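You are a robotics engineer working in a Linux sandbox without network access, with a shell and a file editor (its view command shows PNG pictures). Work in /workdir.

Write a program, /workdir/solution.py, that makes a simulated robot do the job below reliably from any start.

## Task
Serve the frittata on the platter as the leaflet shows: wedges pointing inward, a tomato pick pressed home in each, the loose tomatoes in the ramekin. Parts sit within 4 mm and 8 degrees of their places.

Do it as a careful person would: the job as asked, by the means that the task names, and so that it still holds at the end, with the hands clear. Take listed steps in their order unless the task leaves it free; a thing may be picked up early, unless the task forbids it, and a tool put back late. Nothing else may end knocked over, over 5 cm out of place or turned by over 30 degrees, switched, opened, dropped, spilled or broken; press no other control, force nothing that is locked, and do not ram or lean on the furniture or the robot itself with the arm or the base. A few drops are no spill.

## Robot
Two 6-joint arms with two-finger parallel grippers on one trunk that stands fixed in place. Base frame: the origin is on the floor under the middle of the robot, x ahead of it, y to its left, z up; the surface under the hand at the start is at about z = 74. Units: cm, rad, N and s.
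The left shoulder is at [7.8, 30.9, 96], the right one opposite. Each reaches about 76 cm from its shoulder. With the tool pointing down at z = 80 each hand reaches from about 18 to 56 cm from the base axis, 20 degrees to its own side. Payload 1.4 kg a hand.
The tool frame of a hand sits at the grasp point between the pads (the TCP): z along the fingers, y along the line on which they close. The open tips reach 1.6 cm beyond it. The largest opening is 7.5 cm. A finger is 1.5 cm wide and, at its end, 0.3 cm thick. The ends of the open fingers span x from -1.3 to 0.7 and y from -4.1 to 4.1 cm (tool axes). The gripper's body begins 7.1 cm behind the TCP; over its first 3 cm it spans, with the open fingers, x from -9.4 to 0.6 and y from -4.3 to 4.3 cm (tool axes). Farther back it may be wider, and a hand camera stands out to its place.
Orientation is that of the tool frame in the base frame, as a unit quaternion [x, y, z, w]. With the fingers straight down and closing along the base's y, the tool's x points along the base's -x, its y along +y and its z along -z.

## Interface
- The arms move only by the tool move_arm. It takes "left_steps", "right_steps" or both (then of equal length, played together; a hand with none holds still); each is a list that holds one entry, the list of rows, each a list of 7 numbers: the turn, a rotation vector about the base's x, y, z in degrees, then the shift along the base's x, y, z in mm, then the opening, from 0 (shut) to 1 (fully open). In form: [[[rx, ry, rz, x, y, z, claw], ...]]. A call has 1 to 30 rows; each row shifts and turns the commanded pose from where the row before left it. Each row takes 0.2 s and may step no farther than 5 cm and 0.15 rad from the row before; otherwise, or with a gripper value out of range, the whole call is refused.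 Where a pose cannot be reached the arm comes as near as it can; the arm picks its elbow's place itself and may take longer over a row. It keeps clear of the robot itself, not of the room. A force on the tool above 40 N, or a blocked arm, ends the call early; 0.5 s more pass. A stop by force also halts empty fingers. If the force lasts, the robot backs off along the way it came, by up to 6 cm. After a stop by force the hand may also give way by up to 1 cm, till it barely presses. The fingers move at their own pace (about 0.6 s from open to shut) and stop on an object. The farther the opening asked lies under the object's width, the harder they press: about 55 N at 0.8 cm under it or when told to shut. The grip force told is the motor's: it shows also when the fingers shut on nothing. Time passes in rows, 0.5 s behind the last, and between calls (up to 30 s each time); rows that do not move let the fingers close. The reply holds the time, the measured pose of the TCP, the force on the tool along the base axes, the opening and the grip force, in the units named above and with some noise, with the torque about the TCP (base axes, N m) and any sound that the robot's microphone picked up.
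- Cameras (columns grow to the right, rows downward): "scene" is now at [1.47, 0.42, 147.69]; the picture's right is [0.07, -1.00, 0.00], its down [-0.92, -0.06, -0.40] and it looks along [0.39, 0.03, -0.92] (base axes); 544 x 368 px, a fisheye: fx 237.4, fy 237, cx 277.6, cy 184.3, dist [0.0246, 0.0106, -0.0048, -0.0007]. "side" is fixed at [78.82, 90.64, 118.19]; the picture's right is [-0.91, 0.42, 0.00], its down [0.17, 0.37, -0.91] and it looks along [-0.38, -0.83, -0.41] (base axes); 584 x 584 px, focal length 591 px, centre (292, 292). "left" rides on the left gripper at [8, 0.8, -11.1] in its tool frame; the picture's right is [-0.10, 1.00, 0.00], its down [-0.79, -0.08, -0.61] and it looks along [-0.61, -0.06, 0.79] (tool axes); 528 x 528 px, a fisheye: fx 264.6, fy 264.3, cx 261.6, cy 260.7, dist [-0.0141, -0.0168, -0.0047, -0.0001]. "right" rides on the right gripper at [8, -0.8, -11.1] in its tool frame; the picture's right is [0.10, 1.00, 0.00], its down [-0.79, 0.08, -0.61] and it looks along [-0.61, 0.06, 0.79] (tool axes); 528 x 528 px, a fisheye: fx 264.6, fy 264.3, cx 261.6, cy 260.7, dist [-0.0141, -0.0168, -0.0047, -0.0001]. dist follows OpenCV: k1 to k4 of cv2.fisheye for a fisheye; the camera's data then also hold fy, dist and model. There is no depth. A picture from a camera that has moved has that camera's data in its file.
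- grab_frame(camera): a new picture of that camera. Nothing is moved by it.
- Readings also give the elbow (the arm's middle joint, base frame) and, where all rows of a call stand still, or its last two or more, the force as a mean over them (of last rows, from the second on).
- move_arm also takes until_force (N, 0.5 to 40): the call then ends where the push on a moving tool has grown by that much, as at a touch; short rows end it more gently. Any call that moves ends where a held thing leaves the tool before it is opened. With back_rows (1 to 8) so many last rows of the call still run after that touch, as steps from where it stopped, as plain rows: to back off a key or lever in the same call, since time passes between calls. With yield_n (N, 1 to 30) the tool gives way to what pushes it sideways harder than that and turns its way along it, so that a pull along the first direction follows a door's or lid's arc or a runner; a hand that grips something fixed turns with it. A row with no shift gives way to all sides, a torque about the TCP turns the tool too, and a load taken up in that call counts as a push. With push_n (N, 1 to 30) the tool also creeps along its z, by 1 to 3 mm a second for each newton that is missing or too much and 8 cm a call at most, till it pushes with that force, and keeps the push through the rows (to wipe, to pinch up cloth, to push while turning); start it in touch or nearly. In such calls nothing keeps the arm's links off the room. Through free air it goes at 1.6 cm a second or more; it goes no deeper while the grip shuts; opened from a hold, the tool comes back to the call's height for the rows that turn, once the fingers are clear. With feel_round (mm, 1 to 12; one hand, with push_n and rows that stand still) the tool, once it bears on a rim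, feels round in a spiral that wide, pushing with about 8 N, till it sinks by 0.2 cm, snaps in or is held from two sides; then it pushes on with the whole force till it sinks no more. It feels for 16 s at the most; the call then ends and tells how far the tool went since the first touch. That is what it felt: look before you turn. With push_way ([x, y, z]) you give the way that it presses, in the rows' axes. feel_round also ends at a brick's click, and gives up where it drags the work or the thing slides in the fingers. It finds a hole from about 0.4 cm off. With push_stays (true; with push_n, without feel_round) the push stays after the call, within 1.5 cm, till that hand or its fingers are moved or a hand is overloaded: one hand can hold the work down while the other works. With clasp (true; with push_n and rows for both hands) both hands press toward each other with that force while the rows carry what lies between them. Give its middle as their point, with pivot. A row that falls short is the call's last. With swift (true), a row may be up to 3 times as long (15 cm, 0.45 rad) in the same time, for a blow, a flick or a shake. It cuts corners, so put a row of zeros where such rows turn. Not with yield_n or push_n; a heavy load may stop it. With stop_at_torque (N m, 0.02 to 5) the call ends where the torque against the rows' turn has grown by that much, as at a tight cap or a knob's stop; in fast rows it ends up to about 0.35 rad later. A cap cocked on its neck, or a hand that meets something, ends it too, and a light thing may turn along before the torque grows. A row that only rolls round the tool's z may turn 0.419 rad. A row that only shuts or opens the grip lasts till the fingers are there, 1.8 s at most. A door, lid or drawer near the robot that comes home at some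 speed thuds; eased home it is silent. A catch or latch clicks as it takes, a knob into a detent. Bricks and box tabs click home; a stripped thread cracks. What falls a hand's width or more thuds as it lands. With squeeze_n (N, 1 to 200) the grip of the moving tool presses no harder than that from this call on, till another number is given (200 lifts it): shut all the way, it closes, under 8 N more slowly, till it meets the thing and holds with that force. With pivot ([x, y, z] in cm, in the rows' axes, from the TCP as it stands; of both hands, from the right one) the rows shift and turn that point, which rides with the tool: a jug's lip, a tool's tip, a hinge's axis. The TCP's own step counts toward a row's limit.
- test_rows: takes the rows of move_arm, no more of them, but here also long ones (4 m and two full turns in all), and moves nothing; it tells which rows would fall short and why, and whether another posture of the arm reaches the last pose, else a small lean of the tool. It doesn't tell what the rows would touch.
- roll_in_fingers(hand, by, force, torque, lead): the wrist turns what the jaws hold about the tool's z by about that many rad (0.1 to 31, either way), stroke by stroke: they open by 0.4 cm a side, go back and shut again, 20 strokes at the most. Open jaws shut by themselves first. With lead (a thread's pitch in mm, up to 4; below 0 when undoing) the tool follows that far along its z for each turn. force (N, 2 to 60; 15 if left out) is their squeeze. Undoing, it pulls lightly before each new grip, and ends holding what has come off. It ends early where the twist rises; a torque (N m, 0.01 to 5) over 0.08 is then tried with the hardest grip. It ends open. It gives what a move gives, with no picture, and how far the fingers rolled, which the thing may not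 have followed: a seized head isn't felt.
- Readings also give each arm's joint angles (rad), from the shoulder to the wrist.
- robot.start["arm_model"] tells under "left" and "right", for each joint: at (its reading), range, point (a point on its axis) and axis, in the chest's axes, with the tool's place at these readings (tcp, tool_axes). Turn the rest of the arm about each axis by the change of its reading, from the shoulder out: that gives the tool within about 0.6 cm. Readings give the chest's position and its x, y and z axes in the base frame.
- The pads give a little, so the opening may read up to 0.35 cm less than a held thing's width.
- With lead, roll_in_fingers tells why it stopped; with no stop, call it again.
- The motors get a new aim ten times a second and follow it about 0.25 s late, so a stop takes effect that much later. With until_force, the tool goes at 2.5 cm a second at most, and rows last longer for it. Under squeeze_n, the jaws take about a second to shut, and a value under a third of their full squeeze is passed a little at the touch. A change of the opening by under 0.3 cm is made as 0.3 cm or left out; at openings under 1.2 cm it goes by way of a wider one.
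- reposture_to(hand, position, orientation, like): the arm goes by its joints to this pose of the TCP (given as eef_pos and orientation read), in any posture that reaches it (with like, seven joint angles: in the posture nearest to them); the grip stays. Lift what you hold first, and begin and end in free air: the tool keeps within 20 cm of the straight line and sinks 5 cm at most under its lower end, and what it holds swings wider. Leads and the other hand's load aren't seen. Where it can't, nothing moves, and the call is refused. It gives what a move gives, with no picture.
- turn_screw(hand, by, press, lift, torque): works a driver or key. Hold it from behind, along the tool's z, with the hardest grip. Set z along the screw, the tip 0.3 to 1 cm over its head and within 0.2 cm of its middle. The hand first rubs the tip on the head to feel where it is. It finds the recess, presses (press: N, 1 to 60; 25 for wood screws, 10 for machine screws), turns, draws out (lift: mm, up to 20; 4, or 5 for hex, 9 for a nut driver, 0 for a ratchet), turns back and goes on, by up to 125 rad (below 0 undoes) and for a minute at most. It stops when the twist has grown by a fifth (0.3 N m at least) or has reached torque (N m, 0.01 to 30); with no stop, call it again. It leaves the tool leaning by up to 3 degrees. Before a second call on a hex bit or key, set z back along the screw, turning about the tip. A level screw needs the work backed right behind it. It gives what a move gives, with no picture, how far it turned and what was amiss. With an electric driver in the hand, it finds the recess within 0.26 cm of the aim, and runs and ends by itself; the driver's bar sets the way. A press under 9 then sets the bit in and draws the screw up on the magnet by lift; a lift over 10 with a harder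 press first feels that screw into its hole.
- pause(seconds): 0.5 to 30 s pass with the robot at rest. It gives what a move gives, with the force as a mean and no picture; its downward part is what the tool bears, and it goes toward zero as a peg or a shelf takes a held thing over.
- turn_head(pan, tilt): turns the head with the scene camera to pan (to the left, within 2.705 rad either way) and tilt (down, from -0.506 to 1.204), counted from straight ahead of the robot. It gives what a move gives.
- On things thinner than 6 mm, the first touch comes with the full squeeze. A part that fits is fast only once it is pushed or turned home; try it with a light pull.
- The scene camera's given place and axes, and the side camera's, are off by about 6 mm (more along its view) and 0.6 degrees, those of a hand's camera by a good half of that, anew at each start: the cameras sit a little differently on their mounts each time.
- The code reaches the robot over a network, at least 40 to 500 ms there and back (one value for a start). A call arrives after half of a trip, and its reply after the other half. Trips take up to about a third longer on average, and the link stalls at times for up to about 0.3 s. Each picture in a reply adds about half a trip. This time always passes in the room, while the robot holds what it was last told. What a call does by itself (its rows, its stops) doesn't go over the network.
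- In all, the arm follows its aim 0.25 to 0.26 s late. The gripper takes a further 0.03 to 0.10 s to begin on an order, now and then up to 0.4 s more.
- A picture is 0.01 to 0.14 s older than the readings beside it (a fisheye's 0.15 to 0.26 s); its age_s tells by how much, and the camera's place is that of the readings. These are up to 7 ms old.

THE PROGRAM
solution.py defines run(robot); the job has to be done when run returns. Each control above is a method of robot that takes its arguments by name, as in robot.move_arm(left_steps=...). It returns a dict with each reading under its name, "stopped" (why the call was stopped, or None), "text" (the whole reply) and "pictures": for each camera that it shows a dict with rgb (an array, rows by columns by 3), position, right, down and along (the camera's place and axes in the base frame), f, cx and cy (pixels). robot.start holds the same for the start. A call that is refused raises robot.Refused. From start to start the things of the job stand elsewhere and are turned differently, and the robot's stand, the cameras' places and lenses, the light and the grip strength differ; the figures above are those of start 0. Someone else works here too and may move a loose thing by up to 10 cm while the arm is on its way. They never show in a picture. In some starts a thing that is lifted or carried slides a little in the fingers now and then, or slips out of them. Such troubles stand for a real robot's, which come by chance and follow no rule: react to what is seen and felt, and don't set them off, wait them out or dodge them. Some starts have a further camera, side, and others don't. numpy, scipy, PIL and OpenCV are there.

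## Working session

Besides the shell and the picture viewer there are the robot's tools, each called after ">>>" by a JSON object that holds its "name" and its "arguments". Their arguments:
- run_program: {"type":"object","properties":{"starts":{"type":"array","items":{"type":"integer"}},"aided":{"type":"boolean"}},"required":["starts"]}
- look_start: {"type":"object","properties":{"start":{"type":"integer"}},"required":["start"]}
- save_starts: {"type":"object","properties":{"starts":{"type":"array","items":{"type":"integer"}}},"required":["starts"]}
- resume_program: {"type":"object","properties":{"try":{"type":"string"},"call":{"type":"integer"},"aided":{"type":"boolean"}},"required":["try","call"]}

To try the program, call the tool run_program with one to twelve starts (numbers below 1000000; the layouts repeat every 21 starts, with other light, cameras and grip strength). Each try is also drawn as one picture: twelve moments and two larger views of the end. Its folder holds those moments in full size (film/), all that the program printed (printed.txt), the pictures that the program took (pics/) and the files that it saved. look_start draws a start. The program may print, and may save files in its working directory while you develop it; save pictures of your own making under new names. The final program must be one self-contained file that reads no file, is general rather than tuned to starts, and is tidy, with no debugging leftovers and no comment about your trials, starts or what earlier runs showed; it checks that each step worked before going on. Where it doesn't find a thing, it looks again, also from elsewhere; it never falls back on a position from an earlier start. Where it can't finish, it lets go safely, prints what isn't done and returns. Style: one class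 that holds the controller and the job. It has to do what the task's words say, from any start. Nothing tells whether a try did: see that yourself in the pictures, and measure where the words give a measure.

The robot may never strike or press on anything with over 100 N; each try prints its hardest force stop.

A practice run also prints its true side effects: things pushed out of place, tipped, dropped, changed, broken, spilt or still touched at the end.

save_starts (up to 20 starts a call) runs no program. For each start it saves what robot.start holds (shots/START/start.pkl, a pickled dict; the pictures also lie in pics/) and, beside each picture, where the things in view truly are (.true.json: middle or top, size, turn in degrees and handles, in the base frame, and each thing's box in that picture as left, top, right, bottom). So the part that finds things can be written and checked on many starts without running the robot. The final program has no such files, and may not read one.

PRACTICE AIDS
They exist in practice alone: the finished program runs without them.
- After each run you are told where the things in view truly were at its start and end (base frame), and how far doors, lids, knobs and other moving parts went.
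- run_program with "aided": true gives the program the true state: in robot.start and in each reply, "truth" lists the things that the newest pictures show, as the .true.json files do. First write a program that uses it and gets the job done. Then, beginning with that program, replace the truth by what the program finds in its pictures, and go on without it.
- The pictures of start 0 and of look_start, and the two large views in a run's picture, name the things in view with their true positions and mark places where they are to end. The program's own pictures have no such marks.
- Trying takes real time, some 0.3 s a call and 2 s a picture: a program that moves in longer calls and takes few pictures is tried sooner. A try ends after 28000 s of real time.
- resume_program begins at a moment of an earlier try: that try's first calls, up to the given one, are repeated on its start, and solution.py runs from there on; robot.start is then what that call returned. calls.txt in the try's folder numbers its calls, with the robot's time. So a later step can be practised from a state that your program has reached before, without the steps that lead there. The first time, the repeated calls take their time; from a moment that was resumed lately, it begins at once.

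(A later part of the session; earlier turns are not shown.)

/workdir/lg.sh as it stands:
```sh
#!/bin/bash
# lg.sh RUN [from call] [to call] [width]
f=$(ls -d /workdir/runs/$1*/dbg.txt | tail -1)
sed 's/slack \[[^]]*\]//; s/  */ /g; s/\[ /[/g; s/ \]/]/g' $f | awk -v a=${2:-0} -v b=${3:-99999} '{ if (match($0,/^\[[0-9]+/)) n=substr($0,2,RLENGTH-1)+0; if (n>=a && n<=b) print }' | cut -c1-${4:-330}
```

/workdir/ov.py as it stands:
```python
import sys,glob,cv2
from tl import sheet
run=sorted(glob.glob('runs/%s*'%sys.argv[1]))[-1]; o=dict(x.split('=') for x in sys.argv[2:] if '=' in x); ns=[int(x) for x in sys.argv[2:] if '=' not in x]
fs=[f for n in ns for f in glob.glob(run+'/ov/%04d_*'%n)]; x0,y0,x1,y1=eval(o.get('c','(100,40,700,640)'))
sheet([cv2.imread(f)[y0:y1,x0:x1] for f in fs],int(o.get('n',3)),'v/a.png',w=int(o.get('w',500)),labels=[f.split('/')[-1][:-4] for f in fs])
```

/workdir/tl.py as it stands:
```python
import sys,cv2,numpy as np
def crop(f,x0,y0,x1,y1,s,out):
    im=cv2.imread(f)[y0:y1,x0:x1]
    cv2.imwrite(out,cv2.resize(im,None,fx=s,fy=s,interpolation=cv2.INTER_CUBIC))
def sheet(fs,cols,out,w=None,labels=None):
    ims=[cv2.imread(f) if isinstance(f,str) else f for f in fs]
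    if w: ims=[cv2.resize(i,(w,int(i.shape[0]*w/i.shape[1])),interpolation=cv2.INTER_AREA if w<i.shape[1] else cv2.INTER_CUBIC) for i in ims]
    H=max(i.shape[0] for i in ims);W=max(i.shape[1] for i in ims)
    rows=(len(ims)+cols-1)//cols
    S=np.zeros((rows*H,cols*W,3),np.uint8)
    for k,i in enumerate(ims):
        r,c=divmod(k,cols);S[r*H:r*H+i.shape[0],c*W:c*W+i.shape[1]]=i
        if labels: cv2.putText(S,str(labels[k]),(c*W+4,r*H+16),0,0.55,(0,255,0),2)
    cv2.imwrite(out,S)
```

```bash
cd /workdir; ./lg.sh 034_start10 819 865 260; for r in 034_start10 033_start18 033_start5 031_start8; do echo $r; ./lg.sh $r 0 2000 100 | grep "press\|snap\|blocked\|release.*79\.[23]" | sed 's/ \[[0-9. -]* \([0-9.]*\)\]$/ z\1/' | cut -c1-70 | tr '\n' ';' | sed 's/\[[0-9]* [0-9]*s\] //g; s/release/\nrelease/g; s/; the commanded[^;]*//g'; echo; done
```

```text
[820 1910s] PIERCE
[820 1910s] release [33.86 6.17 79.31] 69.9 gap 4.0 cost 0.5
[822 1914s] obs r | wedge [34.91 5.32 76.12] 148.7 d[1.26 -0.54 0.2 -0.07 -0.08 -0.05] m0.90/100 true [34.7, 5.6, 76.1] 149.0/0 | HELD [-0.09 0.15 1.05] at [34.02 6. 85.11] d[2.15 -1.72 -1.76 -0.05 0.02 -0.01] m0.80/45 b34 true [42.6, 11.5, 79.1] 69.0/0
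[823 1917s] line lack [0.12 -0. -0.06] [0.5, -0.2, -0.9]
[824 1917s] obs r | wedge [34.93 5.29 76.13] 148.8 d[0.01 0.01 0.06 0.03 -0.03 0.01] m0.91/97 true [34.7, 5.6, 76.1] 149.0/0 | HELD [-0.1 0.19 1.06] at [33.74 6.06 82.06] d[0.67 -3.89 -0.19 -0. 0.04 0.01] m0.86/44 b30 true [42.6, 11.5, 79.1] 69.0/0
[825 1920s] settle r 1 [0.05 0.03 -0.08]
[826 1923s] line lack [0.02 -0.02 -1.17] [-1.7, -2.4, 2.9]
[827 1926s] line lack [0.12 0.14 0.04] [-0.1, -0.8, -1.2]
[828 1928s] line lack [-0.01 -0.08 -0.09] [-0.4, -1.3, -0.8]
[829 1928s] obs r | wedge [34.94 5.32 76.12] 148.7 d[-0.01 -0.01 -0.07 0. 0.04 -0.01] m0.91/95 true [34.7, 5.6, 76.1] 149.0/0 | HELD [-0.09 0.19 1.08] at [34.09 5.82 82.16] d[-0.43 -3.75 0.45 0. -0. 0.02] m0.87/45 b27 true [42.6, 11.5, 79.1] 69.0/0
[831 1934s] settle r 2 [0.03 -0.02 -0.2]
[832 1937s] line lack [-0.13 -0.31 -1.16] [-2.9, -2.1, 2.6]
[833 1939s] line lack [0.09 0.1 0.1] [-0.7, -0.9, -1.2]
[834 1942s] line lack [0.01 0.05 -0.02] [-1.8, -2.2, -1.0]
[835 1942s] obs r | wedge [35.1 5.69 76.12] 149.5 d[-0. -0.01 0.76 0.16 0.37 -0.] m0.91/91 true [34.8, 5.9, 76.1] 149.0/0 | HELD [-0.09 0.18 1.09] at [33.84 6.24 82.02] d[-0.48 -2.68 0.41 0.01 -0.01 0.02] m0.89/45 b24 true [42.6, 11.5, 79.1] 69.0/0
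[837 1948s] settle r 2 [-0.01 0.03 -0.22]
[838 1950s] line lack [-0.15 -0.23 -1.1] [0.1, 0.1, 2.8]
[839 1953s] line lack [0.07 0.1 0.] [-0.4, 0.0, -1.2]
[840 1956s] line lack [0.01 -0.07 -0.02] [2.6, 2.6, -0.7]
[841 1956s] obs r | wedge [35.36 6.09 76.11] 149.3 d[-0.01 -0.01 -0.16 0.27 0.39 -0.] m0.95/79 true [35.1, 6.3, 76.1] 150.0/0 | HELD [-0.09 0.17 1.1] at [33.98 5.62 82.02] d[-0.86 -0.92 0.27 0. -0.01 0.01] m0.88/42 b23 true [42.6, 11.5, 79.1] 69.0/0
[843 1961s] settle r 2 [-0.02 0.07 0.08]
[844 1964s] line lack [0.09 0.19 -0.06] [1.7, 1.0, -0.1]
[845 1966s] line lack [0.05 0.2 -0.17] [-0.2, -0.7, 0.6]
[846 1968s] press [1.6, 1.0, 4.7] [33.81 5.6 79.25]
[847 1970s] press [1.9, 2.1, 9.6] [33.74 5.56 79.16]
[848 1972s] press [0.4, 1.1, 13.7] [33.73 5.49 79.07]
[849 1974s] press [-0.6, -0.6, 17.7] [33.68 5.41 78.95]
[850 1975s] press [0.0, -0.5, 21.8] [33.52 4.78 78.39]
[851 1977s] press [-0.7, -1.0, 26.6] [33.3 4.58 78.06]
[852 1979s] press [-0.7, -1.3, 30.4] [33.22 4.39 77.71]
[853 1980s] PRINT trying again: the pick did not go home
[853 1980s] STEP 32 {'ramekin': 1, 'tomato': 4, 'wedge': 6, 'pick': 0} 3 real 2493
[853 1980s] RECOVER
[854 1983s] line lack [0.04 0.09 -0.03] [-0.9, 0.2, -0.7]
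[854 1983s] LAY_ASIDE
[854 1983s] SET_DOWN
[854 1983s] release [35. -40. 77.88] -38.3 gap 4.0 cost 8.9
[856 1989s] obs r | HELD [-0.19 0.16 1.05] at [35.14 -39.88 82.54] d[0.99 -5.32 0.35 -0.1 -0.01 -0.06] m0.97/39 b18 true [47.5, -21.6, 75.2] -47.0/94
[856 1989s] release [35. -40. 77.87] -158.9 gap 4.0 cost 13.3
[859 2000s] obs r | HELD [-0.18 0.14 1.06] at [34.8 -39.51 82.42] d[1.01 -2.67 0.29 0.02 -0.02 0.02] m0.97/39 b15 true [47.5, -21.6, 75.2] -47.0/94
[859 2000s] release [35. -40. 77.86] -156.1 gap 4.0 cost 10.5
[860 2003s] line lack [-0.02 -0.03 -0.01] [-0.2, 0.6, -0.5]
[861 2006s] settle r 1 [-0.04 -0. -0.04]
[862 2008s] line lack [0.11 0.03 0.08] [-0.3, 0.3, -0.4]
[862 2008s] settle r 0 [0.11 0.03 0.08]
[863 2009s] fingers 4.0 [(3.99, 0.2)]
[865 2012s] obs r | pick [34.89 -40.03 77.68] -156.7 d[0. 0. 0. 0. 0. 0.] m0.00/60 true [47.5, -21.6, 75.2] -47.0/94
[865 2012s] PRINT trying again: the pick is not where it was
[865 2012s] STEP 33 {'ramekin': 1, 'tomato': 4, 'wedge': 6, 'pick': 0} 3 real 2537
[865 2012s] RECOVER
034_start10

release [51.71 5.62 79.27] 164.4 gap 4.0 cost 0.4;press [-0.2, 0.8, 3.4] z79.14;press [-0.1, 0.6, 9.1] z78.88; TEXT 526 heard: snap;press [3.1, 2.6, 13.6] z78.57;
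release [43.09 10.97 79.28] 93.3 gap 4.0 cost 0.4;press [3.3, 2.2, 4.6] z79.2;press [1.3, 1.0, 7.0] z78.96;press [3.0, 2.2, 13.1] z78.77; TEXT 623 stopped in row 6 (right hand): the arm was blocked; the comm;press [-0.7, -1.0, 2.9] z79.16;
release [42.91 11.07 79.28] 89.5 gap 4.0 cost 0.5;press [2.8, 1.2, 3.9] z79.17;press [-1.5, 0.4, 8.4] z78.97;press [-1.3, -0.4, 13.8] z78.7; TEXT 699 heard: snap; TEXT 699 stopped in row 6 (right hand): the arm was blocked; the comm;press [-0.4, -0.6, 1.3] z79.08;
release [51.56 -4.76 79.3] 29.8 gap 4.0 cost 0.5;press [0.7, 0.9, 3.2] z79.06;press [-0.2, 1.3, 7.1] z78.87; TEXT 777 heard: snap;press [-0.9, 0.2, 12.7] z78.61;
release [33.86 6.17 79.31] 69.9 gap 4.0 cost 0.5;press [1.6, 1.0, 4.7] z79.25;press [1.9, 2.1, 9.6] z79.16;press [0.4, 1.1, 13.7] z79.07;press [-0.6, -0.6, 17.7] z78.95;press [0.0, -0.5, 21.8] z78.39;press [-0.7, -1.0, 26.6] z78.06;press [-0.7, -1.3, 30.4] z77.71;
release [33.68 6.01 79.27] 84.6 gap 4.0 cost 0.5;press [0.5, 0.9, 4.2] z79.32;press [0.4, 1.0, 8.9] z79.14;press [-1.6, 1.5, 12.1] z78.94;press [-1.1, 0.1, 18.2] z78.81; TEXT 938 heard: snap;press [-2.1, -0.7, 21.4] z78.42;
release [42.32 -9.94 79.32] -24.6 gap 4.0 cost 0.7;press [-0.2, -1.6, 3.1] z79.19;press [0.7, -1.4, 6.8] z79.01;press [-0.5, -0.1, 13.4] z78.85; TEXT 981 heard: snap;press [0.7, -1.6, 17.5] z78.7;
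release [33.51 -4.41 79.24] 89.0 gap 3.7 cost 0.6;press [-2.5, -0.6, 4.3] z79.2;press [-0.5, 0.6, 9.7] z79.04; TEXT 1055 heard: snap;press [-2.0, 0.6, 12.3] z78.89;
033_start18

release [50.92 6.28 79.24] 68.0 gap 3.9 cost 0.4;press [2.3, 2.2, 4.0] z78.97;press [1.3, 1.3, 7.7] z78.68; TEXT 494 heard: snap;press [3.3, 3.2, 12.7] z78.38;
release [42.41 11.87 79.32] 63.4 gap 4.0 cost 0.4;press [1.2, 2.3, 2.8] z79.05; TEXT 548 heard: snap;press [0.8, 1.4, 8.0] z78.69;
release [50.88 -4.13 79.23] 107.9 gap 3.9 cost 0.5;press [0.8, -0.1, 2.3] z78.96;press [-0.6, -0.2, 7.9] z78.72; TEXT 609 heard: snap;press [1.5, 1.3, 12.9] z78.4;
release [33.06 7.12 79.31] 109.2 gap 3.9 cost 0.4;press [0.2, 0.4, 4.2] z79.1;press [-0.2, 0.7, 6.9] z78.93;press [1.8, 1.7, 12.3] z78.76;press [0.5, 1.8, 17.4] z78.62;press [0.4, 2.0, 19.9] z78.34; TEXT 704 heard: snap;press [0.8, 1.8, 24.3] z77.99;
release [41.04 -8.9 79.31] 111.9 gap 4.0 cost 0.6;press [0.5, -0.1, 3.1] z79.03;press [1.1, 1.0, 7.6] z78.82; TEXT 750 heard: snap;press [0.2, 1.0, 11.4] z78.61;
release [32.4 -3.18 79.35] 84.8 gap 4.0 cost 0.6;press [-1.8, 0.1, 3.9] z79.08;press [-0.1, 1.7, 7.0] z78.94;press [-0.1, 1.5, 11.2] z78.78; TEXT 857 heard: snap;press [-1.0, 1.3, 14.7] z78.66;
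033_start5

031_start8
```

```bash
cd /workdir; ./lg.sh 034_start10 789 819 260 | grep -v "settle\|PARK"; python ov.py 034_start10 818 822 824 829 841 856 n=4 w=420 'c=(220,150,580,510)'
```

```text
[789 1836s] INSPECT wedge d [0.07 -0.02 -0.15 -0. 0.01 -0.] m0.83/292 local [0.04 -0.12 -0.01] -1 platter [42.64 0.61 74.] -1.3 elev [72, 54]
[789 1836s] STEP 31 {'ramekin': 1, 'tomato': 4, 'wedge': 5, 'pick': 0} 3 real 2276
[789 1836s] TAKE right pick [34.97 -40.06 75.18] gap 4.0 cost 3.1 ybt [-17. 0. 7.] at [-0. -0. -0.]
[791 1844s] obs r | pick [34.92 -40.01 75.19] -123.6 d[6.79 0.14 -0.02 -0.05 0.05 0.01] m0.93/60 true [47.5, -21.6, 75.2] -47.0/94
[795 1853s] fingers 0.0 [(2.24, 6.3)]
[796 1853s] obs r | pick [34.98 -39.9 75.19] -112.2 d[-23.55 4.42 2.88 0.06 0.1 -0.] m0.96/49 true [47.5, -21.6, 75.2] -47.0/94
[797 1856s] line lack [0. -0.02 -0.06] [0.2, -0.4, -0.2]
[797 1856s] PIVOT
[802 1870s] SIGHT [0.07 0.11 0.93] b105->106 y0.00 at [43.84 -5.89 90.03] tilt 96 true [51.3, -4.7, 79.1] -164.0/0 hs [3.37 -0.67 -1.15 -0.61 1.44 -0.14]
[807 1884s] fingers 0.0 [(2.2, 18.2)]
[809 1884s] SIGHT [-0.05 0.13 1.12] b106->61 y0.01 at [44.1 -5.71 89.89] tilt 51 true [51.3, -4.7, 79.1] -164.0/0 hs [3.27 -0.07 -0.13 -0.06 1.35 0.14]
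[811 1887s] fingers 0.0 [(2.24, 6.8)]
[816 1899s] fingers 0.0 [(2.2, 18.1)]
[818 1899s] SIGHT [-0.05 0.13 1.06] b61->36 y-0.02 at [44.16 -5.64 90.] tilt 25 true [51.3, -4.7, 79.1] -164.0/0 hs [3.74 0.08 -0.35 -0.08 1.53 0.09]
```

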